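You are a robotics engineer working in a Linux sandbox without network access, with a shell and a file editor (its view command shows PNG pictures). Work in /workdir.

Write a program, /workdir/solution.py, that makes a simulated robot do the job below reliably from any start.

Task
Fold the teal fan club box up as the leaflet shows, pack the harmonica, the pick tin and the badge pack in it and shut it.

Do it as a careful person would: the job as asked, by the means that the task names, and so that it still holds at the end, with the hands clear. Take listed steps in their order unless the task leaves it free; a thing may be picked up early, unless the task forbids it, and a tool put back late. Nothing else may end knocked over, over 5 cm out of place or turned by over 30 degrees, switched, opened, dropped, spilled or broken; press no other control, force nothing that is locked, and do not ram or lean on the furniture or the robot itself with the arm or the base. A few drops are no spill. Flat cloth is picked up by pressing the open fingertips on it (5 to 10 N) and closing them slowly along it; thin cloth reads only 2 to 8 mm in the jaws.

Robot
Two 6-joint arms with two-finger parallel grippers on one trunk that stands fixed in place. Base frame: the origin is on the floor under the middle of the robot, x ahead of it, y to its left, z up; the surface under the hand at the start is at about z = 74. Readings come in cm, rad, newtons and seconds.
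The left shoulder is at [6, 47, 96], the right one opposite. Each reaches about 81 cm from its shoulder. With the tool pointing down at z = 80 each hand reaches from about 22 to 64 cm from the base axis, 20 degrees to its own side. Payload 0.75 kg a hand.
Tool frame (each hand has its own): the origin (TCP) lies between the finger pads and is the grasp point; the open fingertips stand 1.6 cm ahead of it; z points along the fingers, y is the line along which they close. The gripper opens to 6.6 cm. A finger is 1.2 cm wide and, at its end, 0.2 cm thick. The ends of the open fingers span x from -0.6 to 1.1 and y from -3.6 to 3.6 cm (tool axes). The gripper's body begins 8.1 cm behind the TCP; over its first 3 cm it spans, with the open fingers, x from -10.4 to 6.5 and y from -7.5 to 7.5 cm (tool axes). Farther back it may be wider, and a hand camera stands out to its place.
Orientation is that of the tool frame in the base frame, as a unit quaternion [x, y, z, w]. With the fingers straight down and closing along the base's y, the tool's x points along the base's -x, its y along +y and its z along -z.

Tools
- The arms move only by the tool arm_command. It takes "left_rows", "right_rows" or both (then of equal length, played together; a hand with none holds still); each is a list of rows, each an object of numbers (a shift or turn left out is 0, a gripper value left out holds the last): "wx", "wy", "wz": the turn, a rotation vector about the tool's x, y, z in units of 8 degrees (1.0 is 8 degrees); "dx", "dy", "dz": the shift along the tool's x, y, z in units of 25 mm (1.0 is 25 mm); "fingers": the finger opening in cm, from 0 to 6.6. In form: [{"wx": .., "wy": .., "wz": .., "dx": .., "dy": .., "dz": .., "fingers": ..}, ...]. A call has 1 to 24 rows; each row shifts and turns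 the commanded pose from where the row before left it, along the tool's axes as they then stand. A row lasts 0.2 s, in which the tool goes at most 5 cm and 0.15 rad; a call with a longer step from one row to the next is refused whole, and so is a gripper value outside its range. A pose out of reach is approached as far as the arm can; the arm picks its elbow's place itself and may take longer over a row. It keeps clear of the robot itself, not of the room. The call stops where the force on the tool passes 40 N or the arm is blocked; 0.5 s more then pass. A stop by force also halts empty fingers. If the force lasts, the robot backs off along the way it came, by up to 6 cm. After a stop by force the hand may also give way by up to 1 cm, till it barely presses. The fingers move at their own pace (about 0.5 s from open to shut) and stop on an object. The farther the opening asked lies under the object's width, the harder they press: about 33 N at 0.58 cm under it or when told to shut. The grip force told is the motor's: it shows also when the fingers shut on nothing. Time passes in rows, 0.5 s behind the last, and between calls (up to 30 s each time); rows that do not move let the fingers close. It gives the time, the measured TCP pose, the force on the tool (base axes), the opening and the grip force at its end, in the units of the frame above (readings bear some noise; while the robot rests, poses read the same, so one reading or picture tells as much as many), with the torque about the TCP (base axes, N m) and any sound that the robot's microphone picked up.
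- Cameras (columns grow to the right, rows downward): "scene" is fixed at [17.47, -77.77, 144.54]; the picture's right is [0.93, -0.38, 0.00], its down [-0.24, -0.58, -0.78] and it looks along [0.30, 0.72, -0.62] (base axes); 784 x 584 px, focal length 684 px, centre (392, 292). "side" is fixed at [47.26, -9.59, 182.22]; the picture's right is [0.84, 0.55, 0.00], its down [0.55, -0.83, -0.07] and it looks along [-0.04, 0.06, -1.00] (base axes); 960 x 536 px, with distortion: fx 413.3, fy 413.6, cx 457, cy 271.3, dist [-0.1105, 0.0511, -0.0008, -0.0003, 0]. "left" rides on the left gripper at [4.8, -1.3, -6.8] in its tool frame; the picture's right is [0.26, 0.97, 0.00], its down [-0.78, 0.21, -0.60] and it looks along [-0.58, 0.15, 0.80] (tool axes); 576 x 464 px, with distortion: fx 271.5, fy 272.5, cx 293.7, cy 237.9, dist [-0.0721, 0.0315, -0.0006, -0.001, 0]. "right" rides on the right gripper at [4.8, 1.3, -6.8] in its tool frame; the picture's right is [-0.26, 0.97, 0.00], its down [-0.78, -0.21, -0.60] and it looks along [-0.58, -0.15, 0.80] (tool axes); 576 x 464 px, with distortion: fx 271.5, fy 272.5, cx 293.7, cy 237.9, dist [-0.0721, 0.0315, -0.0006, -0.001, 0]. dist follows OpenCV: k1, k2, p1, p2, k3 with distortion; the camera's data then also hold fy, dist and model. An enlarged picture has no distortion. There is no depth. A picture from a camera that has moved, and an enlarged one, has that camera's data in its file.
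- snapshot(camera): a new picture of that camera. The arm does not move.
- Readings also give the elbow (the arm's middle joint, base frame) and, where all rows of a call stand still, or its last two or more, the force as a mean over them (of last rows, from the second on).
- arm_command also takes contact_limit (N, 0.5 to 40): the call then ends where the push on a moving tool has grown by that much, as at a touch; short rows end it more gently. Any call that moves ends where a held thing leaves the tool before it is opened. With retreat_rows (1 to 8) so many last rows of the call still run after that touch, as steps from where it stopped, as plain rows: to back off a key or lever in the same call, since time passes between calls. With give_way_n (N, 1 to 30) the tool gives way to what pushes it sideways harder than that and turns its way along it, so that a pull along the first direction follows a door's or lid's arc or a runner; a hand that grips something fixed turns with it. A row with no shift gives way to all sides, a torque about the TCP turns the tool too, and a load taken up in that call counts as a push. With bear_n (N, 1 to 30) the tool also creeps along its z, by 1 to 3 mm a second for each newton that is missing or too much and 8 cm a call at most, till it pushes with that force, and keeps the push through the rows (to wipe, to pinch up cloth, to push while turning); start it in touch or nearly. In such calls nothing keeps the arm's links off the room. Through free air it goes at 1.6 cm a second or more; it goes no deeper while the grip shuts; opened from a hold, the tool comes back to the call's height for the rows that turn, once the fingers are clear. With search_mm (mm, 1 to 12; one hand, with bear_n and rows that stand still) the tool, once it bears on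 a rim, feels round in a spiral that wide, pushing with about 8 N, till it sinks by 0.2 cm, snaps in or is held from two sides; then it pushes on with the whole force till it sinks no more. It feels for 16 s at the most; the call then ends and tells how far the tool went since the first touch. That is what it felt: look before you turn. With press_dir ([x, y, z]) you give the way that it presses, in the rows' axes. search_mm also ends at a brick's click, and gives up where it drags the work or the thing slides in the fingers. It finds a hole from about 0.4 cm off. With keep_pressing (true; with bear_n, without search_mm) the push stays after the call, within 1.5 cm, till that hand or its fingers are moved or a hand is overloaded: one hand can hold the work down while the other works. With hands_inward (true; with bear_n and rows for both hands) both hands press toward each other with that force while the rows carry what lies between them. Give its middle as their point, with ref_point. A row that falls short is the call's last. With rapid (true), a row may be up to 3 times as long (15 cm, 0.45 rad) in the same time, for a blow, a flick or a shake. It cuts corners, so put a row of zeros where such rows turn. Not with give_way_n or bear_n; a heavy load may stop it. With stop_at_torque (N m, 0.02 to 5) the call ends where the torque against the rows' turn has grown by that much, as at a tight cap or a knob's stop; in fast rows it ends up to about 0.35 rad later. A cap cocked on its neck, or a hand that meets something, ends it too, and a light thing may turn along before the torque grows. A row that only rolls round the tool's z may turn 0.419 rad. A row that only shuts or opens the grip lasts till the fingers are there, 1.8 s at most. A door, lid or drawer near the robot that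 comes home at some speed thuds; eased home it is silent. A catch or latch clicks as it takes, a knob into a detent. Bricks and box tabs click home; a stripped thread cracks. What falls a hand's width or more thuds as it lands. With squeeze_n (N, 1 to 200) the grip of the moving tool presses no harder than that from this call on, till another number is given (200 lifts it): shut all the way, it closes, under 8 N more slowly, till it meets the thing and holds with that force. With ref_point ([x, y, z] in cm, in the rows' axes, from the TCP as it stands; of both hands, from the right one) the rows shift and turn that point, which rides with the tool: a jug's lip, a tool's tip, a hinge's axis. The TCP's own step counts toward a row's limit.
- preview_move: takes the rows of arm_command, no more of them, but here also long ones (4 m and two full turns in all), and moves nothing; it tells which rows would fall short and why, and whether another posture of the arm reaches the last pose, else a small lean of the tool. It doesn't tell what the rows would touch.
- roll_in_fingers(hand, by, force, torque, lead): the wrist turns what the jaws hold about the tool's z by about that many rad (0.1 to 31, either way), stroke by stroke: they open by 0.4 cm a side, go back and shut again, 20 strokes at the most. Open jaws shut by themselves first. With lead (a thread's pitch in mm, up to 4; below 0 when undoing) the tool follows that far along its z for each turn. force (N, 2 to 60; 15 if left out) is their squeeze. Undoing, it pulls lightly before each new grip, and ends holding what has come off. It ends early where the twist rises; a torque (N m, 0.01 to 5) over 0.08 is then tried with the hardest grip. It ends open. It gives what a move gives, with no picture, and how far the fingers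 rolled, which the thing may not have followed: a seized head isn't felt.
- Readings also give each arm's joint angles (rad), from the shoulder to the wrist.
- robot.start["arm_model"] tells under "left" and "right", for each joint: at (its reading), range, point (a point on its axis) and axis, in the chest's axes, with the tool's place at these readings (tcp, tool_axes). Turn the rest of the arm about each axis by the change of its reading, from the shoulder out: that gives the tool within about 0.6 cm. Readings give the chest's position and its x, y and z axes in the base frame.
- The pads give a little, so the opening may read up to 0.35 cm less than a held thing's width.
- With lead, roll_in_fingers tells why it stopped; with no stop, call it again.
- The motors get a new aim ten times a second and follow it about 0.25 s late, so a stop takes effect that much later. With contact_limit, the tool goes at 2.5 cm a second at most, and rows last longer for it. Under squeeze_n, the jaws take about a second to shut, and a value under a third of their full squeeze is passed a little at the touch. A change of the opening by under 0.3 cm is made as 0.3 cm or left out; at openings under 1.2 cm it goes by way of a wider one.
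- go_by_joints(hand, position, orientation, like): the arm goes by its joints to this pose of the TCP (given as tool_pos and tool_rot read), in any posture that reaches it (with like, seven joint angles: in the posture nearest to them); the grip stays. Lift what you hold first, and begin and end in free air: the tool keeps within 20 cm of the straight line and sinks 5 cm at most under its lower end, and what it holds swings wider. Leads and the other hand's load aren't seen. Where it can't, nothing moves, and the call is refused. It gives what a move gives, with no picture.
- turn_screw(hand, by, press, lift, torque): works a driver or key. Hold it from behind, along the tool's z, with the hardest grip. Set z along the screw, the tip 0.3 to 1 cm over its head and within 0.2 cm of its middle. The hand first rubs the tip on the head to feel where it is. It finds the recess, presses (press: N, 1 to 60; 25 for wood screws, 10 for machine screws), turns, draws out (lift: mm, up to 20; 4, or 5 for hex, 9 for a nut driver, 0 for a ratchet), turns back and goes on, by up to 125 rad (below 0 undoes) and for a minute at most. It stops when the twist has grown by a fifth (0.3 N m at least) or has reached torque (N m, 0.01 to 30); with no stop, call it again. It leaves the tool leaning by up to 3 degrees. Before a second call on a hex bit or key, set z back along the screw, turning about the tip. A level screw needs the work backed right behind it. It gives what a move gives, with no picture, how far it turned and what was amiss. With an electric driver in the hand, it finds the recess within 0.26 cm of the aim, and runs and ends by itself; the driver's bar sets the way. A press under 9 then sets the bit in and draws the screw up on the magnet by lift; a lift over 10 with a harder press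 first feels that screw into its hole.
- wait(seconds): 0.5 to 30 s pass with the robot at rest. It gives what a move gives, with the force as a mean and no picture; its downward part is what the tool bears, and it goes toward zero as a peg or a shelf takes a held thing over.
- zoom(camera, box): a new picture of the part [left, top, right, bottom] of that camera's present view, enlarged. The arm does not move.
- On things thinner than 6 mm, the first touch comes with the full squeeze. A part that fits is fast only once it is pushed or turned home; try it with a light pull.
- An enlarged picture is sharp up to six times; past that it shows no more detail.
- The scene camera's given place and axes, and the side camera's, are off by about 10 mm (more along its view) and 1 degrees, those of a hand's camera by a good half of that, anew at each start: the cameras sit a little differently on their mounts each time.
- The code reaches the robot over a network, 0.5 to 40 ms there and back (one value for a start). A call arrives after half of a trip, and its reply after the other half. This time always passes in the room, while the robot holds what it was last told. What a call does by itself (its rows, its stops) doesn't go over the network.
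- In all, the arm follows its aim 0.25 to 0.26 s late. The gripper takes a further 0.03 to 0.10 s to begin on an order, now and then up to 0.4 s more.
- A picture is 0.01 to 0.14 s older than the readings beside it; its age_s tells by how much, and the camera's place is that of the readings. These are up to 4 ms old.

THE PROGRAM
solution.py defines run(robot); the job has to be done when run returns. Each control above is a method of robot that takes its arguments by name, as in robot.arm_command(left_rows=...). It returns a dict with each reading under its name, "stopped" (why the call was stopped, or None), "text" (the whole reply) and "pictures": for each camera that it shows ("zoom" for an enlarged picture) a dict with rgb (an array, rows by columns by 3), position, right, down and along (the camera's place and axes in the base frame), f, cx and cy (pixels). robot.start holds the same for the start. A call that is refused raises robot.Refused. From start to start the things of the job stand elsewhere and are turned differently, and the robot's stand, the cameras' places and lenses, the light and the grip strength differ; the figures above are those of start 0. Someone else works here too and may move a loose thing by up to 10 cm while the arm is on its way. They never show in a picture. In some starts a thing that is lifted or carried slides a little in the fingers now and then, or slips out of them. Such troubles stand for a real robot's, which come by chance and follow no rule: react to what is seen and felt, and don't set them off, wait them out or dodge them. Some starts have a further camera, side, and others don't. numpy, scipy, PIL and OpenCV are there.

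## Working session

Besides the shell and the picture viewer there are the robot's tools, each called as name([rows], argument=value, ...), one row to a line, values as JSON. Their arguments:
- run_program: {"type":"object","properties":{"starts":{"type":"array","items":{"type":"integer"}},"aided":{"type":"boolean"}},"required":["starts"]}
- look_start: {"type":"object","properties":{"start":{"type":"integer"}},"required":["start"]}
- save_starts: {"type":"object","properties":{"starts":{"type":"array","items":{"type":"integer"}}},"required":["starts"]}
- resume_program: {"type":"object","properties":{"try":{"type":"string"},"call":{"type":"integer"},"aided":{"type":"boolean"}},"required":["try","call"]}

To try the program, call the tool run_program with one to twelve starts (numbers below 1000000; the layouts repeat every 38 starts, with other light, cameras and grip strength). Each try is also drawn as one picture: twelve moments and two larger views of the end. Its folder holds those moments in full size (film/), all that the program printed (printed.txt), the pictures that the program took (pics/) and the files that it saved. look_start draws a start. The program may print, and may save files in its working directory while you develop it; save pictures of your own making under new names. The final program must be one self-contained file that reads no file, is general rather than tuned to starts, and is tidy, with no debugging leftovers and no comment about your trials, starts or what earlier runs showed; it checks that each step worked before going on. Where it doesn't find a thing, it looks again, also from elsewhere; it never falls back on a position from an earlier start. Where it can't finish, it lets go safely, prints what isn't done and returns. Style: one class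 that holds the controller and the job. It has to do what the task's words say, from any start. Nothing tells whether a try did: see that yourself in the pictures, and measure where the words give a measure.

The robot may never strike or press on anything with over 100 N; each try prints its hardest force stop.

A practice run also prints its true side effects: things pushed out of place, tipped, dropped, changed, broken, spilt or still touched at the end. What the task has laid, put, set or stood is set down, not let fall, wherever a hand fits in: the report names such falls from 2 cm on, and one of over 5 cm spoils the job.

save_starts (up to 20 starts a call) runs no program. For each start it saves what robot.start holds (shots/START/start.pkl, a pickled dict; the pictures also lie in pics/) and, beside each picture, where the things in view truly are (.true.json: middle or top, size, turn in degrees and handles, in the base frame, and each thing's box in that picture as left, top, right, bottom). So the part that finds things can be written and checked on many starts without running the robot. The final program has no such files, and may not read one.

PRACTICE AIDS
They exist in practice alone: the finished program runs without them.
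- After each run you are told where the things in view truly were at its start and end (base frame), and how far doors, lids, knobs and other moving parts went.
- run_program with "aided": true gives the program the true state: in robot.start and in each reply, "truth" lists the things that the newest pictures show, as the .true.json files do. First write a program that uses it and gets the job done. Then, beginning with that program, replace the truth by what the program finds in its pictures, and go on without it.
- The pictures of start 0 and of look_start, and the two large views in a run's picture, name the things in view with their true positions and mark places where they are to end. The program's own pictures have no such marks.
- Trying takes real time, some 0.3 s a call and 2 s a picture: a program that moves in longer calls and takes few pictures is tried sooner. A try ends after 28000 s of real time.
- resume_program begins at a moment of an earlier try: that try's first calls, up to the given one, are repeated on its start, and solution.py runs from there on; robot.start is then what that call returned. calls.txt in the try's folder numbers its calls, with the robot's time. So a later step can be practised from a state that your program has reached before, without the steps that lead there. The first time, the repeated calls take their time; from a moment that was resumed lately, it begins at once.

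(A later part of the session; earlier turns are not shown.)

```bash
cd /workdir; ls; ls dev src runs | head -120; wc -l src/*.py; cat src/a_geom.py
```

```text
dev
pics
runs
shots
solution.py
src
src_v1
start0
dev:
base0.py
build.py
cal.py
cal1.py
cal2.py
cal3.py
e1.py
e10.py
e2.py
e3.py
e4.py
e5.py
e6.py
e7.py
e8.py
e9.py
fing.py
harness.py
kp.py
layouts.py
lib.py
mock.py
mont.py
moves.py
pr.sh
qual.py
replay.py
retrack.py
show.py
t_find.py
vis.py

runs:
002_start0
003_start3
004_start0
005_start2
005_start9
006_start0
006_start2
007_start2
008_start2
009_start2
010_start2
011_start2
012_start2
013_start2
014_start2
015_start2
016_start2
017_start2
018_start2
019_start2
020_start2
021_start2
022_start2
023_start2
024_start2
025_start2
026_start2
027_start2
028_start2
029_start2
030_start2
031_start2
032_start2
033_start2

src:
a_geom.py
b_core.py
c_job.py
  335 src/a_geom.py
  419 src/b_core.py
  304 src/c_job.py
 1058 total
"""Fold the teal mailer box as its leaflet shows, pack the three gifts and shut the lid.

Lengths are in cm and fold angles in degrees.  The box frame has its origin in the middle
of the floor panel: u points to the far side, v to the front wall, w up.
"""
import itertools

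import cv2
import numpy as np
from scipy.ndimage import gaussian_filter1d
from scipy.spatial.transform import Rotation

TABLE = 74.0
HALF = 0.15  # half the card's thickness
HANDS = ("left", "right")
OPEN = 6.6
TIP = 1.6  # the fingertips' lead over the TCP
DOWN = np.diag([-1.0, 1.0, -1.0])
X, Y, Z = np.eye(3)
SIGN = {"far": 1, "near": -1, "front": 1, "back": -1}


class Trouble(Exception):
    """A step could not be done."""


class Hitch(Trouble):
    """Something went otherwise than planned; the step may be tried again."""


# ---------------------------------------------------------------- geometry

def unit(v):
    v = np.asarray(v, float)
    return v / np.linalg.norm(v)


def turn(vector):
    """Rotation matrix of a rotation vector in radians."""
    return cv2.Rodrigues(np.asarray(vector, float))[0]


def rot(axis, degrees):
    return turn(unit(axis) * np.radians(degrees))


def rotvec(matrix):
    return Rotation.from_matrix(matrix).as_rotvec()


def frame(rotation=np.eye(3), origin=(0, 0, 0)):
    pose = np.eye(4)
    pose[:3, :3], pose[:3, 3] = rotation, origin
    return pose


def about(point, rotation):
    return frame(rotation, point - rotation @ point)


def inverse(pose):
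    return frame(pose[:3, :3].T, -pose[:3, :3].T @ pose[:3, 3])


def carry(pose, points):
    return np.asarray(points, float) @ pose[:3, :3].T + pose[:3, 3]


def twist(six):
    return frame(turn(six[3:]), six[:3])


def polar(degrees):
    return np.array([np.cos(np.radians(degrees)), np.sin(np.radians(degrees))])


def wrap(degrees):
    return (degrees + 180) % 360 - 180


def within(polygon, points):
    a, b = polygon, np.roll(polygon, -1, 0)
    x, y = points[:, :1], points[:, 1:2]
    cut = (b[:, 0] - a[:, 0]) * (y - a[:, 1]) / (b[:, 1] - a[:, 1] + 1e-12) + a[:, 0]
    return (((a[:, 1] > y) != (b[:, 1] > y)) & (x < cut)).sum(1) % 2 == 1


def attitude(lean, spin):
    """Tool axes: fingers down, spun about the vertical, then leant so that they point along lean."""
    return turn(np.radians([lean[1], -lean[0], 0])) @ rot(Z, spin) @ DOWN


def lean_and_spin(rotation):
    along = rotation[:, 2]
    size = np.hypot(*along[:2])
    lean = along[:2] / max(size, 1e-9) * np.degrees(np.arctan2(size, -along[2]))
    upright = turn(np.radians([-lean[1], lean[0], 0])) @ rotation
    return lean, np.degrees(np.arctan2(-upright[0, 1], upright[1, 1]))


# ---------------------------------------------------------------- the blank

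def make_panels():
    """Name -> (parent, point on the crease, crease axis, anticlockwise outline when flat)."""
    def mirrored(half):
        return half + [(-u, v) for u, v in half[::-1]]

    panels = {
        "floor": (None, (0, 0), (1, 0), mirrored([(8.15, -8.66), (8.15, 8.66)])),
        "front": ("floor", (0, 8.66), (1, 0), mirrored([(8.15, 8.66), (8.15, 13.66)])),
        "top": ("front", (0, 13.66), (1, 0), mirrored([(7.82, 13.66), (7.82, 14.32)])),
        "inner": ("top", (0, 14.32), (1, 0), mirrored(
            [(7.82, 14.32), (7.57, 19.1), (6.15, 19.1), (5.95, 19.4), (2.95, 19.4), (2.75, 19.1)])),
        "back": ("floor", (0, -8.66), (-1, 0), mirrored([(8.15, -13.66), (8.15, -8.66)])),
        "lid": ("back", (0, -13.66), (-1, 0), mirrored([(7.82, -29.8), (7.82, -13.66)])),
        "flap": ("lid", (0, -29.8), (-1, 0), mirrored([(6.05, -33.95), (7.2, -29.8)])),
    }
    for name, sign in (("near", -1), ("far", 1)):
        parts = {
            "": ("floor", (8.15, 0), (0, -sign), [(8.15, -8.33), (13.15, -8.33), (13.15, 8.33), (8.15, 8.33)]),
            " front ear": (name, (0, 8.33), (1, 0),
                           [(8.45, 8.33), (12.98, 8.33), (12.98, 12.15), (12.0, 14.26), (8.45, 14.26)]),
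            " back ear": (name, (0, -8.33), (-1, 0),
                          [(8.45, -14.14), (11.98, -14.14), (12.98, -12.1), (12.98, -8.33), (8.45, -8.33)]),
            " wing": ("lid", (7.82, 0), (0, -sign), [(7.82, -29.1), (11.87, -27.6), (11.87, -18.8), (10.92, -16.95),
                                                     (9.83, -15.47), (8.85, -14.68), (7.82, -14.27)]),
        }
        for part, (parent, (u, v), axis, outline) in parts.items():
            panels[name + part] = (parent, (sign * u, v), axis, [(sign * a, b) for a, b in outline][::sign])
    return {name: (parent, np.array([*point, 0.0]), np.array([*axis, 0.0]), np.array(outline, float))
            for name, (parent, point, axis, outline) in panels.items()}


PANELS = make_panels()
NAMES = list(PANELS)
CREASES = NAMES[1:]
SEARCHED_WITH = {"front": "inner", "back": "lid"}
SLOTS = [np.array([(u + a * 1.8, 8.0 + b * 0.21) for a, b in ((-1, -1), (-1, 1), (1, 1), (1, -1))])
         for u in (-4.45, 4.45)]


def carried_by(crease, panel):
    return panel is not None and (panel == crease or carried_by(crease, PANELS[panel][0]))


CARRIES = np.array([[carried_by(crease, panel) for panel in NAMES] for crease in CREASES])


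def springback(angle):
    """The angle at which a crease comes to rest after being bent that far."""
    return max(0, 0.6 * (angle - 15))


def panel_frames(box, angles):
    frames = {"floor": box}
    for name, angle in zip(CREASES, angles):
        parent, point, axis, _ = PANELS[name]
        frames[name] = frames[parent] @ about(point, rot(axis, angle))
    return np.array([frames[name] for name in NAMES])


def make_edges(step=0.5):
    """Points along all cut edges: panel number, place on the flat blank, direction."""
    outlines = [(k, PANELS[name][3]) for k, name in enumerate(NAMES)] + [(0, slot) for slot in SLOTS]
    panel, place, way = [], [], []
    for k, outline in outlines:
        for a, b in zip(outline, np.roll(outline, -1, 0)):
            count = int(np.linalg.norm(b - a) / step)
            for share in (np.arange(count) + 0.5) / max(count, 1):
                point, along = a + share * (b - a), unit(b - a)
                beyond = (point + 0.05 * np.array([along[1], -along[0]]))[None]
                crease = any(within(other, beyond)[0] for _, other in outlines[:len(NAMES)])
                in_slot = any(within(slot, beyond)[0] for slot in SLOTS)
                panel.append((k, crease and not in_slot))
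                place.append([*point, 0])
                way.append([*along, 0])
    return np.array(panel)[:, 0], np.array(panel)[:, 1] == 1, np.array(place), np.array(way)


EDGE_PANEL, EDGE_IS_CREASE, EDGE_PLACE, EDGE_WAY = make_edges()


def first_hit(frames, eye, rays):
    """How far along each ray the first panel lies, and its number (-1 for none)."""
    depth, which = np.full(len(rays), np.inf), np.full(len(rays), -1)
    for k, pose in enumerate(frames):
        start, way = carry(inverse(pose), eye), rays @ pose[:3, :3]
        for face in (-HALF, HALF):
            reach = (face - start[2]) / np.where(abs(way[:, 2]) < 1e-9, 1e-9, way[:, 2])
            spot = (start + reach[:, None] * way)[:, :2]
            hit = (reach > 0) & (reach < depth) & within(PANELS[NAMES[k]][3], spot)
            if k == 0:
                hit &= ~within(SLOTS[0], spot) & ~within(SLOTS[1], spot)
            depth[hit], which[hit] = reach[hit], k
    return depth, which


# ---------------------------------------------------------------- pictures

def read_picture(data):
    axes = np.column_stack([data["right"], data["down"], data["along"]])
    return {"rgb": data["rgb"],
            "smooth": cv2.GaussianBlur(data["rgb"].astype("f4"), (0, 0), 0.8),
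            "pose": frame(Rotation.from_matrix(axes).as_matrix(), data["position"]),
            "lens": np.array([[data["f"], 0, data["cx"] - 0.5], [0, data.get("fy", data["f"]), data["cy"] - 0.5],
                              [0, 0, 1.0]]),
            "dist": np.array(data.get("dist", np.zeros(5)), float)}


def project(picture, pose, points):
    """Pixels of base-frame points for a camera at pose; far outside the picture for points behind it."""
    local = carry(inverse(pose), points)
    depth = np.maximum(local[..., 2], 1e-3)
    x, y = np.clip(local[..., 0] / depth, -3, 3), np.clip(local[..., 1] / depth, -3, 3)
    k1, k2, p1, p2, k3 = picture["dist"]
    r = x * x + y * y
    gain = 1 + r * (k1 + r * (k2 + r * k3))
    bent = np.stack([x * gain + 2 * p1 * x * y + p2 * (r + 2 * x * x),
                     y * gain + p1 * (r + 2 * y * y) + 2 * p2 * x * y], -1)
    return np.where(local[..., 2:] > 1, bent * np.diag(picture["lens"])[:2] + picture["lens"][:2, 2], -1e4)


def rays_of(picture, pose, pixels):
    flat = cv2.undistortPoints(np.asarray(pixels, float).reshape(-1, 1, 2), picture["lens"], picture["dist"])
    return np.column_stack([flat.reshape(-1, 2), np.ones(len(flat))]) @ pose[:3, :3].T


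def in_view(picture, pixels, margin=3):
    height, width = picture["rgb"].shape[:2]
    return ((pixels > margin) & (pixels < (width - 1 - margin, height - 1 - margin))).all(-1)


def colours_at(picture, pixels):
    return cv2.remap(picture["smooth"], pixels[..., 0].astype("f4"), pixels[..., 1].astype("f4"), cv2.INTER_LINEAR)


def tealness(colours):
    return (colours[..., 1] - colours[..., 0]) / (colours[..., 1] + colours[..., 0] + 12)


def visible_edges(picture, pose, frames, wanted=True):
    """Where the camera sees a teal face end: edge number, point in its panel, pixel, outward normal."""
    own = frames[EDGE_PANEL]

    def placed(local):
        return np.einsum("nij,nj->ni", own[:, :3, :3], local) + own[:, :3, 3]

    def pixels_of(local):
        return project(picture, pose, placed(local))

    middle = pixels_of(EDGE_PLACE)
    normal = (pixels_of(EDGE_PLACE + 0.05 * EDGE_WAY) - middle)[:, ::-1] * (1, -1)
    normal /= np.linalg.norm(normal, axis=1)[:, None] + 1e-9
    normal *= np.sign(((pixels_of(EDGE_PLACE + 0.05 * np.cross(EDGE_WAY, Z)) - middle) * normal).sum(1))[:, None]
    face = np.sign(((pose[:3, 3] - own[:, :3, 3]) * own[:, :3, 2]).sum(1))
    cut_width = 2 * ((pixels_of(EDGE_PLACE - HALF * face[:, None] * Z) - middle) * normal).sum(1)
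    face = np.where(EDGE_IS_CREASE & (cut_width > 0), -face, face)
    cut_width = np.where(EDGE_IS_CREASE, 0, np.maximum(cut_width, 0))
    local = EDGE_PLACE + HALF * face[:, None] * Z
    pixels = pixels_of(local)
    index = np.flatnonzero(in_view(picture, pixels) & normal.any(1) & wanted)
    if len(index):
        beyond = pixels[index] + (cut_width[index, None] + 1) * normal[index]
        depth, behind = first_hit(frames, pose[:3, 3], rays_of(picture, pose, beyond))
        free = depth > carry(inverse(pose), placed(local)[index])[:, 2] + 0.8
        index = index[free & ((behind < 0) | (cut_width[index] > 1.5))]
    return index, local[index], pixels[index], normal[index]


def best_peak(strength, allowed, steps, reach):
    """For each row, the offset of the strongest allowed peak (nearer ones are favoured) and its height."""
    peak = (strength >= np.roll(strength, 1, 1)) & (strength > np.roll(strength, -1, 1))
    score = np.where(peak & allowed & (abs(steps) <= reach), strength * np.exp(-0.5 * (steps / reach) ** 2), 0)
    rows, k = np.arange(len(score)), np.clip(score.argmax(1), 1, len(steps) - 2)
    a, b, c = strength[rows, k - 1], strength[rows, k], strength[rows, k + 1]
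    return steps[k] + 0.25 * (a - c) / np.minimum(a - 2 * b + c, -1e-6), score.max(1)


def match_outline(picture, pixels, normals, reach):
    """Search along each normal for the end of the teal: found, offset."""
    steps = np.arange(-np.max(reach) - 6, np.max(reach) + 6.01, 0.5)
    colours = colours_at(picture, pixels[:, None] + steps[None, :, None] * normals[:, None])
    red, teal = colours[..., 0], tealness(colours)
    inside, red_inside = np.roll(teal, 4, 1), np.roll(red, 4, 1)
    tan_outside = np.max([(np.roll(teal, -k, 1) < 0.5 * inside) & (np.roll(red, -k, 1) > 1.05 * red_inside)
                          for k in (2, 4, 7)], 0)
    fall = np.gradient(gaussian_filter1d(red - colours[..., 1], 1.0, axis=1), axis=1)
    offset, score = best_peak(fall, (inside > 0.1) & tan_outside, steps, np.reshape(reach, (-1, 1)))
    return score > 1, offset


def edge_votes(picture, pixels, normals):
    """How well the picture bears out these edges."""
    if len(pixels) == 0:
        return 0
    found = match_outline(picture, pixels, normals, 4.0)[0]
    inside = colours_at(picture, (pixels - 5 * normals)[None])[0]
    return np.where(found, 1, -0.3 * (tealness(inside) > 0.1) - (tealness(inside) < -0.06) * (inside[:, 0] > 70)).sum()


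def agreement(picture, pixels, normals):
    """How many of these edge points the picture shows, and how many it belies."""
    if len(pixels) == 0:
        return 0, 0
    found = match_outline(picture, pixels, normals, 3.0)[0]
    inside, outside = (teal_evidence(colours_at(picture, (pixels + k * normals)[None])[0]) for k in (-4, 8))
    return found.sum(), (~found & ((inside < 0) | (inside + outside == 2))).sum()


MAP_ORIGIN, MAP_CELL, MAP_SHAPE = np.array([0.0, -80.0]), 0.5, (200, 280)
MAP_XY = MAP_ORIGIN + MAP_CELL * np.dstack(np.meshgrid(*map(np.arange, MAP_SHAPE), indexing="ij"))


def from_above(picture, pose, height, places=MAP_XY):
    """The picture's colours on a level grid; black where it shows nothing."""
    points = np.dstack([places, np.full(places.shape[:2], height)])
    return colours_at(picture, project(picture, pose, points))


def teal_evidence(colours):
    """1 for the card's teal, -1 for anything else that is bright, 0 for the robot and for shade."""
    teal = tealness(colours)
    return (teal > 0.12) * 1.0 - ((teal < -0.04) & (colours[..., 0] > 60))


def silhouette_score(evidence, corners, view, yaw):
    """For each cell of a map, how well the box fits there; corners are its panels', view is the line of sight."""
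    half = 90
    mask = np.zeros((2 * half + 1,) * 2, "u1")
    for panel in corners:
        turned = panel @ rot(Z, yaw).T
        cells = (turned - turned[:, 2:] * view / view[2])[:, :2] / MAP_CELL + half
        cv2.fillPoly(mask, [np.round(cells[:, ::-1]).astype("i4")], 1)
    template = 2.0 * mask - cv2.dilate(mask, np.ones((13, 13), "u1"))
    return cv2.filter2D(evidence, -1, template / mask.sum(), borderType=cv2.BORDER_CONSTANT)
```

```bash
cd /workdir; cat src/b_core.py
```

```text
# Layout of the estimate: box (x, y, yaw), fold angles, joint and camera-mount errors of each
# arm, errors of the fixed cameras, and the jitter of the newest picture.
BOX, FOLDS = slice(0, 3), slice(3, 17)
ERRORS = {"left": slice(17, 29), "right": slice(29, 41), "scene": slice(41, 47), "side": slice(47, 53)}
JITTER = slice(53, 59)
ARM_SPREAD = [0.015, 0.015, 0.015, 0.05, 0.05, 0.05] + [0.45] * 3 + [0.01] * 3
FIXED_SPREAD = [1.2, 1.2, 2.0, 0.018, 0.018, 0.018]
JITTER_SPREAD = np.array([0.04] * 3 + [0.002] * 3)
JOINTS = [0, 1, 3, 4, 5, 6]
STIFFNESS = np.array([60, 240, 260, 70, 300, 30])  # of the joints, N m per rad
# Silhouette of a finger in the tool frame (y from its inner tip), as straight pieces.
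FINGER_LINES = np.array([[(1.32, 1.34, -0.9), (0.8, 0.2, 1.67)], [(0.55, 0.01, 1.67), (-0.17, 0.0, 1.67)],
                         [(-0.17, 0.0, 1.67), (-1.11, 0.26, -0.9)]])


class BoxPacker:
    def __init__(self, robot):
        self.robot = robot
        self.reading = robot.start
        self.arms = {}
        for hand in HANDS:
            model = robot.start["arm_model"][hand]
            self.arms[hand] = {
                "rest": np.array(model["at"])[JOINTS],
                "range": np.array(model["range"])[JOINTS],
                "points": np.array(model["point"])[JOINTS] + robot.start["chest position"],
                "axes": np.array([unit(model["axis"][k]) for k in JOINTS]),
                "tool": frame(Rotation.from_matrix(np.transpose(model["tool_axes"])).as_matrix(),
                              np.add(model["tcp"], robot.start["chest position"]))}
        self.mount = {hand: inverse(self.read_pose(hand)) @ read_picture(robot.start["pictures"][hand])["pose"]
                      for hand in HANDS}
        self.command = {hand: self.read_pose(hand) for hand in HANDS}
        self.aim = {hand: self.read_joints(hand) for hand in HANDS}
        self.slack = {hand: np.zeros(6) for hand in HANDS}
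        self.learnt = {hand: np.zeros((2, 6)) for hand in HANDS}
        self.fixed_cameras = [name for name in ("scene", "side") if name in robot.start["pictures"]]
        self.holding = dict.fromkeys(HANDS)
        self.shown = 0
        self.state = np.zeros(59)
        self.state[BOX] = 40, -12, 0
        self.cover = np.diag(np.square([3, 3, 4] + [0.3] * 14 + ARM_SPREAD * 2 + FIXED_SPREAD * 2 + [1] * 6))

    # ------------------------------------------------------------ kinematics

    def read_pose(self, hand):
        return frame(Rotation.from_quat(self.reading[hand + "_tool_rot"]).as_matrix(),
                     self.reading[hand + "_tool_pos"])

    def read_joints(self, hand):
        return np.array(self.reading[hand + "_joint angles"])[JOINTS]

    def forward(self, hand, joints):
        """Tool pose and Jacobian at these joint angles."""
        arm, chain, points, axes = self.arms[hand], np.eye(4), [], []
        for point, axis, angle in zip(arm["points"], arm["axes"], joints - arm["rest"]):
            points.append(carry(chain, point))
            axes.append(chain[:3, :3] @ axis)
            chain = chain @ about(point, turn(axis * angle))
        tool = chain @ arm["tool"]
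        return tool, np.hstack([np.cross(axes, tool[:3, 3] - points), axes]).T

    def solve(self, hand, pose, seed):
        """Joint angles near seed that reach pose, or None."""
        joints = seed.copy()
        for _ in range(30):
            tool, jacobian = self.forward(hand, joints)
            miss = np.r_[pose[:3, 3] - tool[:3, 3], rotvec(pose[:3, :3] @ tool[:3, :3].T)]
            if abs(miss[:3]).max() < 0.002 and abs(miss[3:]).max() < 1e-4:
                return joints
            step = np.linalg.lstsq(jacobian, miss, rcond=None)[0]
            joints += step * min(1, 0.4 / abs(step).max())
            joints[2] = max(joints[2], 0.2)
        return None

    def joint_errors(self, hand):
        return self.state[ERRORS[hand]][:6]

    def tool(self, hand):
        """Where the tool truly is."""
        joints = self.read_joints(hand)
        return (self.forward(hand, joints + self.joint_errors(hand))[0] @ inverse(self.forward(hand, joints)[0])
                @ self.read_pose(hand))

    def posture(self, hand, pose):
        """True joint angles for pose with the elbow up and the wrist unflipped, or None if out of range."""
        arm = self.arms[hand]
        wrist = carry(pose, [0, 0, -20]) - arm["points"][1]
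        home = arm["points"][4] - arm["points"][1]
        swing = np.radians(wrap(np.degrees(np.arctan2(wrist[1], wrist[0]) - np.arctan2(home[1], home[0]))))
        seed = np.array([arm["rest"][0] + swing * arm["axes"][0, 2], 0.6, 1.2, 0, 1.3, 0])
        start = self.forward(hand, seed)[0]
        seed[5] += np.radians(wrap(lean_and_spin(pose[:3, :3])[1] - lean_and_spin(start[:3, :3])[1])) \
            * np.sign(arm["axes"][5, 2])
        joints = self.solve(hand, pose, seed)
        if joints is None:
            return None
        joints[5] = np.radians(wrap(np.degrees(joints[5])))
        return joints if self.in_range(hand, joints, 0.12) and joints[2] > 0.4 else None

    def in_range(self, hand, joints, margin):
        low, high = self.arms[hand]["range"].T
        return ((joints - self.joint_errors(hand) > low + margin) & (joints - self.joint_errors(hand) < high - margin)).all()

    # ------------------------------------------------------------ motion

    def play(self, rows, **options):
        """Send rows ({hand: list}) in calls of at most 24."""
        count = max(map(len, rows.values()))
        for first in range(0, count, 24):
            part = {hand + "_rows": (some + [{"dx": 0}] * (count - len(some)))[first:first + 24]
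                    for hand, some in rows.items()}
            self.reading = self.robot.arm_command(**part, **options)
            if self.reading["stopped"] or "out of reach" in self.reading["text"]:
                for hand in rows:
                    self.aim[hand], self.slack[hand] = self.read_joints(hand), np.zeros(6)
                    self.command[hand] = self.forward(hand, self.aim[hand] + self.softness(hand, self.aim[hand]).mean(0))[0]
                return False
        return True

    def rows_to(self, hand, joints):
        """Rows that take the commanded pose to these read joint angles."""
        goal, rows = self.forward(hand, joints)[0], []
        whole = inverse(self.command[hand]) @ goal
        count = int(max(np.linalg.norm(whole[:3, 3]) / 4.9, np.linalg.norm(rotvec(whole[:3, :3])) / 0.148)) + 1
        for left in range(count, 0, -1):
            rest = inverse(self.command[hand]) @ goal
            shift, spin = rest[:3, 3] / left, rotvec(rest[:3, :3]) / left
            rows.append(dict(zip(("dx", "dy", "dz", "wx", "wy", "wz"), map(float, np.r_[shift / 2.5, np.degrees(spin) / 8]))))
            self.command[hand] = self.command[hand] @ twist(np.r_[shift, spin])
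        return rows

    def trace(self, hand, poses, pace):
        """True joint angles, one set a row, along straight lines through poses."""
        joints = self.aim[hand] + self.joint_errors(hand)
        last, track = self.forward(hand, joints)[0], []
        for pose in poses:
            (lean_a, spin_a), (lean_b, spin_b) = lean_and_spin(last[:3, :3]), lean_and_spin(pose[:3, :3])
            spin = wrap(spin_b - spin_a)
            limit = self.arms[hand]["range"][5, 1]
            end = self.posture(hand, pose)
            if end is not None and abs(end[5] - joints[5] - np.radians(spin) * np.sign(self.arms[hand]["axes"][5, 2])) > limit:
                spin -= 360 * np.sign(spin)
            swing = np.radians(np.hypot(np.linalg.norm(lean_b - lean_a), spin))
            count = int(max(np.linalg.norm(pose[:3, 3] - last[:3, 3]) / pace, swing / min(0.13, 0.08 * pace))) + 1
            for share in np.arange(1, count + 1) / count:
                step = frame(attitude(lean_a + share * (lean_b - lean_a), spin_a + share * spin),
                             last[:3, 3] + share * (pose[:3, 3] - last[:3, 3]))
                joints = self.solve(hand, step, joints)
                if joints is None or not self.in_range(hand, joints, 0.03):
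                    raise Hitch(f"the {hand} hand cannot reach {np.round(step[:3, 3], 1)}")
                track.append(joints)
            last = pose
        return track

    def softness(self, hand, joints):
        """The lead that each joint needs over its aim while it turns down, and while it turns up."""
        wrist = carry(self.forward(hand, joints)[0], [0, 0, -14]) - self.arms[hand]["points"][1]
        load = np.hypot(*wrist[:2]) / 50
        sag = np.radians([0, -1.0 * load, -0.45, 0, -0.05, 0])
        drag = np.radians([0.16, 0.35 + 0.45 * load, 0.36, 0.12, 0.18, 0.15])
        return np.array([sag - drag, sag + drag]) + self.learnt[hand]

    def rows_at(self, hand, joints, force=np.zeros(3)):
        """Rows to these read joint angles, led for friction and for a force (N, base axes) to be exerted."""
        self.aim[hand] = joints
        low, high = self.softness(hand, joints)
        lead = (low + high + self.slack[hand] * (high - low)) / 2
        lead += self.forward(hand, joints)[1][:3].T @ force / 100 / STIFFNESS
        return self.rows_to(hand, joints + lead)

    def rows_for(self, hand, poses, pace=3.0, fingers=None, force=np.zeros(3)):
        """Rows through true poses."""
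        rows = []
        for joints in self.trace(hand, poses, pace):
            joints = joints - self.joint_errors(hand)
            self.slack[hand] = np.clip(self.slack[hand] + (joints - self.aim[hand]) / np.radians(0.12), -1, 1)
            rows += self.rows_at(hand, joints, force)
        if fingers is not None:
            rows[0]["fingers"] = float(fingers)
        return rows

    def move(self, hand, poses, pace=3.0, fingers=None, rest=0, press=0, push=(0, 0), may_stop=False, **options):
        """Go through poses, bearing down with press newtons and along u, v with push."""
        rows = self.rows_for(hand, poses, pace, fingers, self.box()[:3, :3] @ [*push, -press])
        if not self.play({hand: rows + [{"dx": 0}] * rest}, **options) and not may_stop:
            raise Hitch(f"the {hand} hand was stopped")

    def lag(self, hand):
        """From the TCP to its aim, in base axes."""
        return self.forward(hand, self.aim[hand])[0][:3, 3] - self.read_pose(hand)[:3, 3]

    def settle(self, hand, tolerance=0.1):
        """In free air, work off what friction has left between the tool and its aim."""
        for _ in range(4):
            if np.linalg.norm(self.lag(hand)) < tolerance:
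                break
            miss = self.aim[hand] - self.read_joints(hand)
            self.learnt[hand] += 0.8 * miss * [self.slack[hand] == -1, self.slack[hand] == 1]
            self.slack[hand] = np.where(abs(miss) > 0.001, np.sign(miss), self.slack[hand])
            self.play({hand: self.rows_at(hand, self.aim[hand]) + [{"dx": 0}]})

    def synchronise(self, hand):
        """In free air, make the robot's commanded pose a known one."""
        self.aim[hand], self.slack[hand] = self.read_joints(hand), np.zeros(6)
        self.learnt[hand] = np.zeros((2, 6))
        pose = self.forward(hand, self.aim[hand] + self.softness(hand, self.aim[hand]).mean(0))[0]
        self.reading = self.robot.go_by_joints(hand=hand, position=pose[:3, 3].tolist(),
                                               orientation=Rotation.from_matrix(pose[:3, :3]).as_quat().tolist())
        self.command[hand] = pose

    def grip(self, hand, opening, rows=3, **options):
        self.play({hand: [{"fingers": float(opening)}] * rows}, **options)

    def width(self, hand):
        return self.reading[hand + "_grip_width"]

    def squeeze(self, hand):
        return self.reading[hand + "_grasp_force"]

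    # ------------------------------------------------------------ the estimate

    def box(self, state=None):
        x, y, yaw = (self.state if state is None else state)[BOX]
        return frame(rot(Z, yaw), (x, y, TABLE + HALF))

    def fold(self, name):
        return self.state[3 + CREASES.index(name)]

    def frames(self, state=None):
        state = self.state if state is None else state
        return panel_frames(self.box(state), state[FOLDS])

    def forget(self, index, spread, value=None):
        """Widen one entry of the estimate, after something may have moved it."""
        self.cover[index, index] += spread ** 2
        if value is not None:
            self.state[index] = value

    def expect(self, name, angle, spread):
        k = 3 + CREASES.index(name)
        self.cover[k], self.cover[:, k] = 0, 0
        self.forget(k, spread, angle)

    def doubt(self, name):
        k = 3 + CREASES.index(name)
        return np.sqrt(self.cover[k, k])

    def loosen_box(self, shift, yaw):
        for index, spread in enumerate((shift, shift, yaw)):
            self.forget(index, spread)

    def camera(self, picture, state=None):
        """Where the camera of this picture truly was."""
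        state = self.state if state is None else state
        name, pose = picture["camera"], picture["pose"]
        errors = state[ERRORS[name]]
        if name in HANDS:
            joints = picture["joints"]
            pose = self.forward(name, joints + errors[:6])[0] @ inverse(self.forward(name, joints)[0]) @ pose
        return pose @ twist(errors[-6:])

    def label(self, name, data):
        picture = dict(read_picture(data), camera=name)
        if name in HANDS:
            picture["joints"] = self.read_joints(name)
        return picture

    def snap(self, name):
        return self.label(name, self.robot.snapshot(camera=name)["pictures"][name])

    def slopes(self, picture, state, points, normals, panels):
        """Derivatives, by the state, of where points on the panels fall along the pixel normals."""
        pose = self.camera(picture, state) @ twist(state[JITTER])
        here = project(picture, pose, points)
        pull = np.column_stack([((project(picture, pose, points + 1e-3 * axis) - here) * normals).sum(1) / 1e-3
                                for axis in np.eye(3)])
        moment = np.cross(points, pull)
        slopes, frames = np.zeros((len(points), len(state))), self.frames(state)
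        slopes[:, :2] = pull[:, :2]
        slopes[:, 2] = np.radians(np.cross(points - frames[0, :3, 3], pull)[:, 2])
        for k, name in enumerate(CREASES):
            point, axis = carry(frames[k + 1], PANELS[name][1]), frames[k + 1, :3, :3] @ PANELS[name][2]
            slopes[:, 3 + k] = np.radians(np.cross(points - point, pull) @ axis) * CARRIES[k, panels]
        for k in np.r_[ERRORS[picture["camera"]], JITTER]:
            nudged = state.copy()
            nudged[k] += 1e-5
            change = (self.camera(picture, nudged) @ twist(nudged[JITTER]) @ inverse(pose) - np.eye(4)) / 1e-5
            slopes[:, k] = -pull @ change[:3, 3] - moment @ change[(2, 0, 1), (1, 2, 0)]
        return slopes

    def fit(self, picture, prior, cover, state, wanted):
        """Refine state on the wanted edges.  Gives the state and its covariance."""
        trust = np.linalg.inv(cover)
        for shrink in (1, 0.7, 0.45, 0.3, 0.18, 0.1, 0, 0):
            index, local, pixels, normals = visible_edges(
                picture, self.camera(picture, state) @ twist(state[JITTER]), self.frames(state), wanted)
            if len(index) < 12:
                return prior, cover
            panels = EDGE_PANEL[index]

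            def placed(guess):
                own = self.frames(guess)[panels]
                return np.einsum("nij,nj->ni", own[:, :3, :3], local) + own[:, :3, 3]

            slopes = self.slopes(picture, state, placed(state), normals, panels)
            width = np.sqrt(np.einsum("ni,ij,nj->n", slopes, cover, slopes))
            reach = np.maximum(3.0, shrink * np.minimum(50, 2.2 * width))
            found, offset = match_outline(picture, pixels, normals, reach)
            found &= abs(offset - slopes @ (prior - state)) < 3.5 * width + 2
            if found.sum() < 12:
                return prior, cover
            goal = pixels + offset[:, None] * normals
            for sharpness in (3, 5, 8):
                scale = np.maximum(0.7, reach / sharpness)
                pose = self.camera(picture, state) @ twist(state[JITTER])
                miss = ((project(picture, pose, placed(state)) - goal) * normals).sum(1)
                weight = found / (1 + (miss / scale) ** 2) / (2 * scale) ** 2
                total = trust + slopes.T @ (slopes * weight[:, None])
                state = state - np.linalg.solve(total, slopes.T @ (weight * miss) + trust @ (state - prior))
        return state, np.linalg.inv(total)

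    def search_folds(self, picture, pose, state, group, spreads, wanted):
        """The angles of a group of creases that the picture bears out best, and their votes."""
        entries, step = np.add(group, 3), 1.0 + len(group)
        ranges = [np.arange(max(0, middle - 3 * spread), min(180, middle + 3 * spread), step)
                  for middle, spread in zip(state[entries], spreads)]
        best, guess = (None, -np.inf), state.copy()
        for angles in itertools.product(*ranges):
            guess[entries] = angles
            votes = edge_votes(picture, *visible_edges(picture, pose, self.frames(guess), wanted)[2:])
            votes -= 0.5 * (((guess - state)[entries] / spreads) ** 2).sum()
            if votes > best[1]:
                best = angles, votes
        return best

    def track(self, picture):
        """Fit the estimate to the card's edges in a picture.  False, and no change, if the picture belies it."""
        prior, cover = self.state.copy(), self.cover.copy()
        prior[JITTER], cover[JITTER], cover[:, JITTER] = 0, 0, 0
        cover[JITTER, JITTER] = np.diag(JITTER_SPREAD ** 2)
        spread = np.sqrt(np.diag(cover)[FOLDS])
        doubtful = spread > 5

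        def known():
            return ~CARRIES[doubtful].any(0)[EDGE_PANEL]

        state, new_cover = self.fit(picture, prior, cover, prior, known())
        pose = self.camera(picture, state) @ twist(state[JITTER])
        found_one = False
        for k, name in enumerate(CREASES):
            if not doubtful[k] or CARRIES[:k, k + 1][doubtful[:k]].any():
                continue
            group = [k] + [n for n in range(k + 1, len(CREASES)) if doubtful[n] and CREASES[n] == SEARCHED_WITH.get(name)]
            doubtful[group] = False
            angles, votes = self.search_folds(picture, pose, state, group, spread[group], known() & CARRIES[k][EDGE_PANEL])
            doubtful[group] = votes < 4 * len(group) ** 2
            if not doubtful[k]:
                state, found_one, entries = state.copy(), True, np.add(group, 3)
                state[entries] = prior[entries] = angles
                cover[entries], cover[:, entries] = 0, 0
                cover[entries, entries] = 3 ** 2
        if found_one:
            state, new_cover = self.fit(picture, prior, cover, state, known())
        pose = self.camera(picture, state) @ twist(state[JITTER])
        self.shown, belied = agreement(picture, *visible_edges(picture, pose, self.frames(state), known())[2:])
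        if belied > 8 + 0.5 * self.shown:
            return False
        self.state, self.cover = state, new_cover
        return True

    def sight_fingers(self, picture):
        """Correct the hand camera's mount from where the open fingers show in its picture."""
        hand = picture["camera"]
        shares = np.linspace(0.15, 0.85, 6)[:, None, None]
        way = np.tile(FINGER_LINES[:, 1] - FINGER_LINES[:, 0], (6, 1))
        points = (FINGER_LINES[:, 0] + shares * way[:3]).reshape(-1, 3) + [0, self.reading[hand + "_grip_width"] / 2, 0]
        points, way = np.vstack([points, points * (1, -1, 1)]), np.vstack([way, way * (1, -1, 1)])
        columns = np.r_[ERRORS[hand]][6:]
        prior, trust = self.state.copy(), np.linalg.inv(self.cover)

        def pixels_of(places, errors):
            return project(picture, self.mount[hand] @ twist(errors), places)

        state = prior.copy()
        for reach in (12, 8, 5, 3, 3):
            pixels = pixels_of(points, state[columns])
            normals = (pixels_of(points + 0.01 * way, state[columns]) - pixels)[:, ::-1] * (-1, 1)
            normals *= (np.sign(points[:, 1]) / np.linalg.norm(normals, axis=1))[:, None]
            steps = np.arange(-reach - 6, reach + 6.01, 0.5)
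            green = colours_at(picture, pixels[:, None] + steps[None, :, None] * normals[:, None])[..., 1]
            offset, score = best_peak(np.gradient(gaussian_filter1d(green, 1.0, axis=1), axis=1),
                                      np.roll(green, -4, 1) > 1.5 * np.roll(green, 4, 1), steps, reach)
            if (score > 1).mean() < 0.7:
                return False
            slopes = np.zeros((len(points), len(state)))
            slopes[:, columns] = np.column_stack([((pixels_of(points, state[columns] + 1e-5 * nudge) - pixels)
                                                   * normals).sum(1) / 1e-5 for nudge in np.eye(6)])
            weight = (score > 1) / (1 + (2 * offset / reach) ** 2) / 2.5 ** 2
            total = trust + slopes.T @ (slopes * weight[:, None])
            state = state + np.linalg.solve(total, slopes.T @ (weight * offset) - trust @ (state - prior))
        self.state, self.cover = state, np.linalg.inv(total)
        return True

    def place(self, point, lean=(0, 0), spin=0, part=(0.25, 0, TIP)):
        """The TCP pose that brings a part of the tool to a point; point, lean and spin are in the box frame."""
        return self.box() @ frame(attitude(lean, spin), point) @ frame(origin=np.negative(part))

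    def locate_box(self, pictures, yaws):
        """Find the box, folded as estimated, anywhere on the table."""
        corners = [carry(pose, np.column_stack([PANELS[name][3], np.zeros(len(PANELS[name][3]))]))
                   for name, pose in zip(NAMES, panel_frames(np.eye(4), self.state[FOLDS]))]
        maps = [(teal_evidence(from_above(picture, self.camera(picture), TABLE)),
                 self.box()[:3, 3] - self.camera(picture)[:3, 3]) for picture in pictures]
        scores = np.array([sum(silhouette_score(evidence, corners, view, yaw) for evidence, view in maps) for yaw in yaws])
        best, row, column = np.unravel_index(scores.argmax(), scores.shape)
        self.cover[BOX], self.cover[:, BOX] = 0, 0
        self.state[BOX] = *MAP_XY[row, column], yaws[best]
        self.loosen_box(2.5, 4)
```

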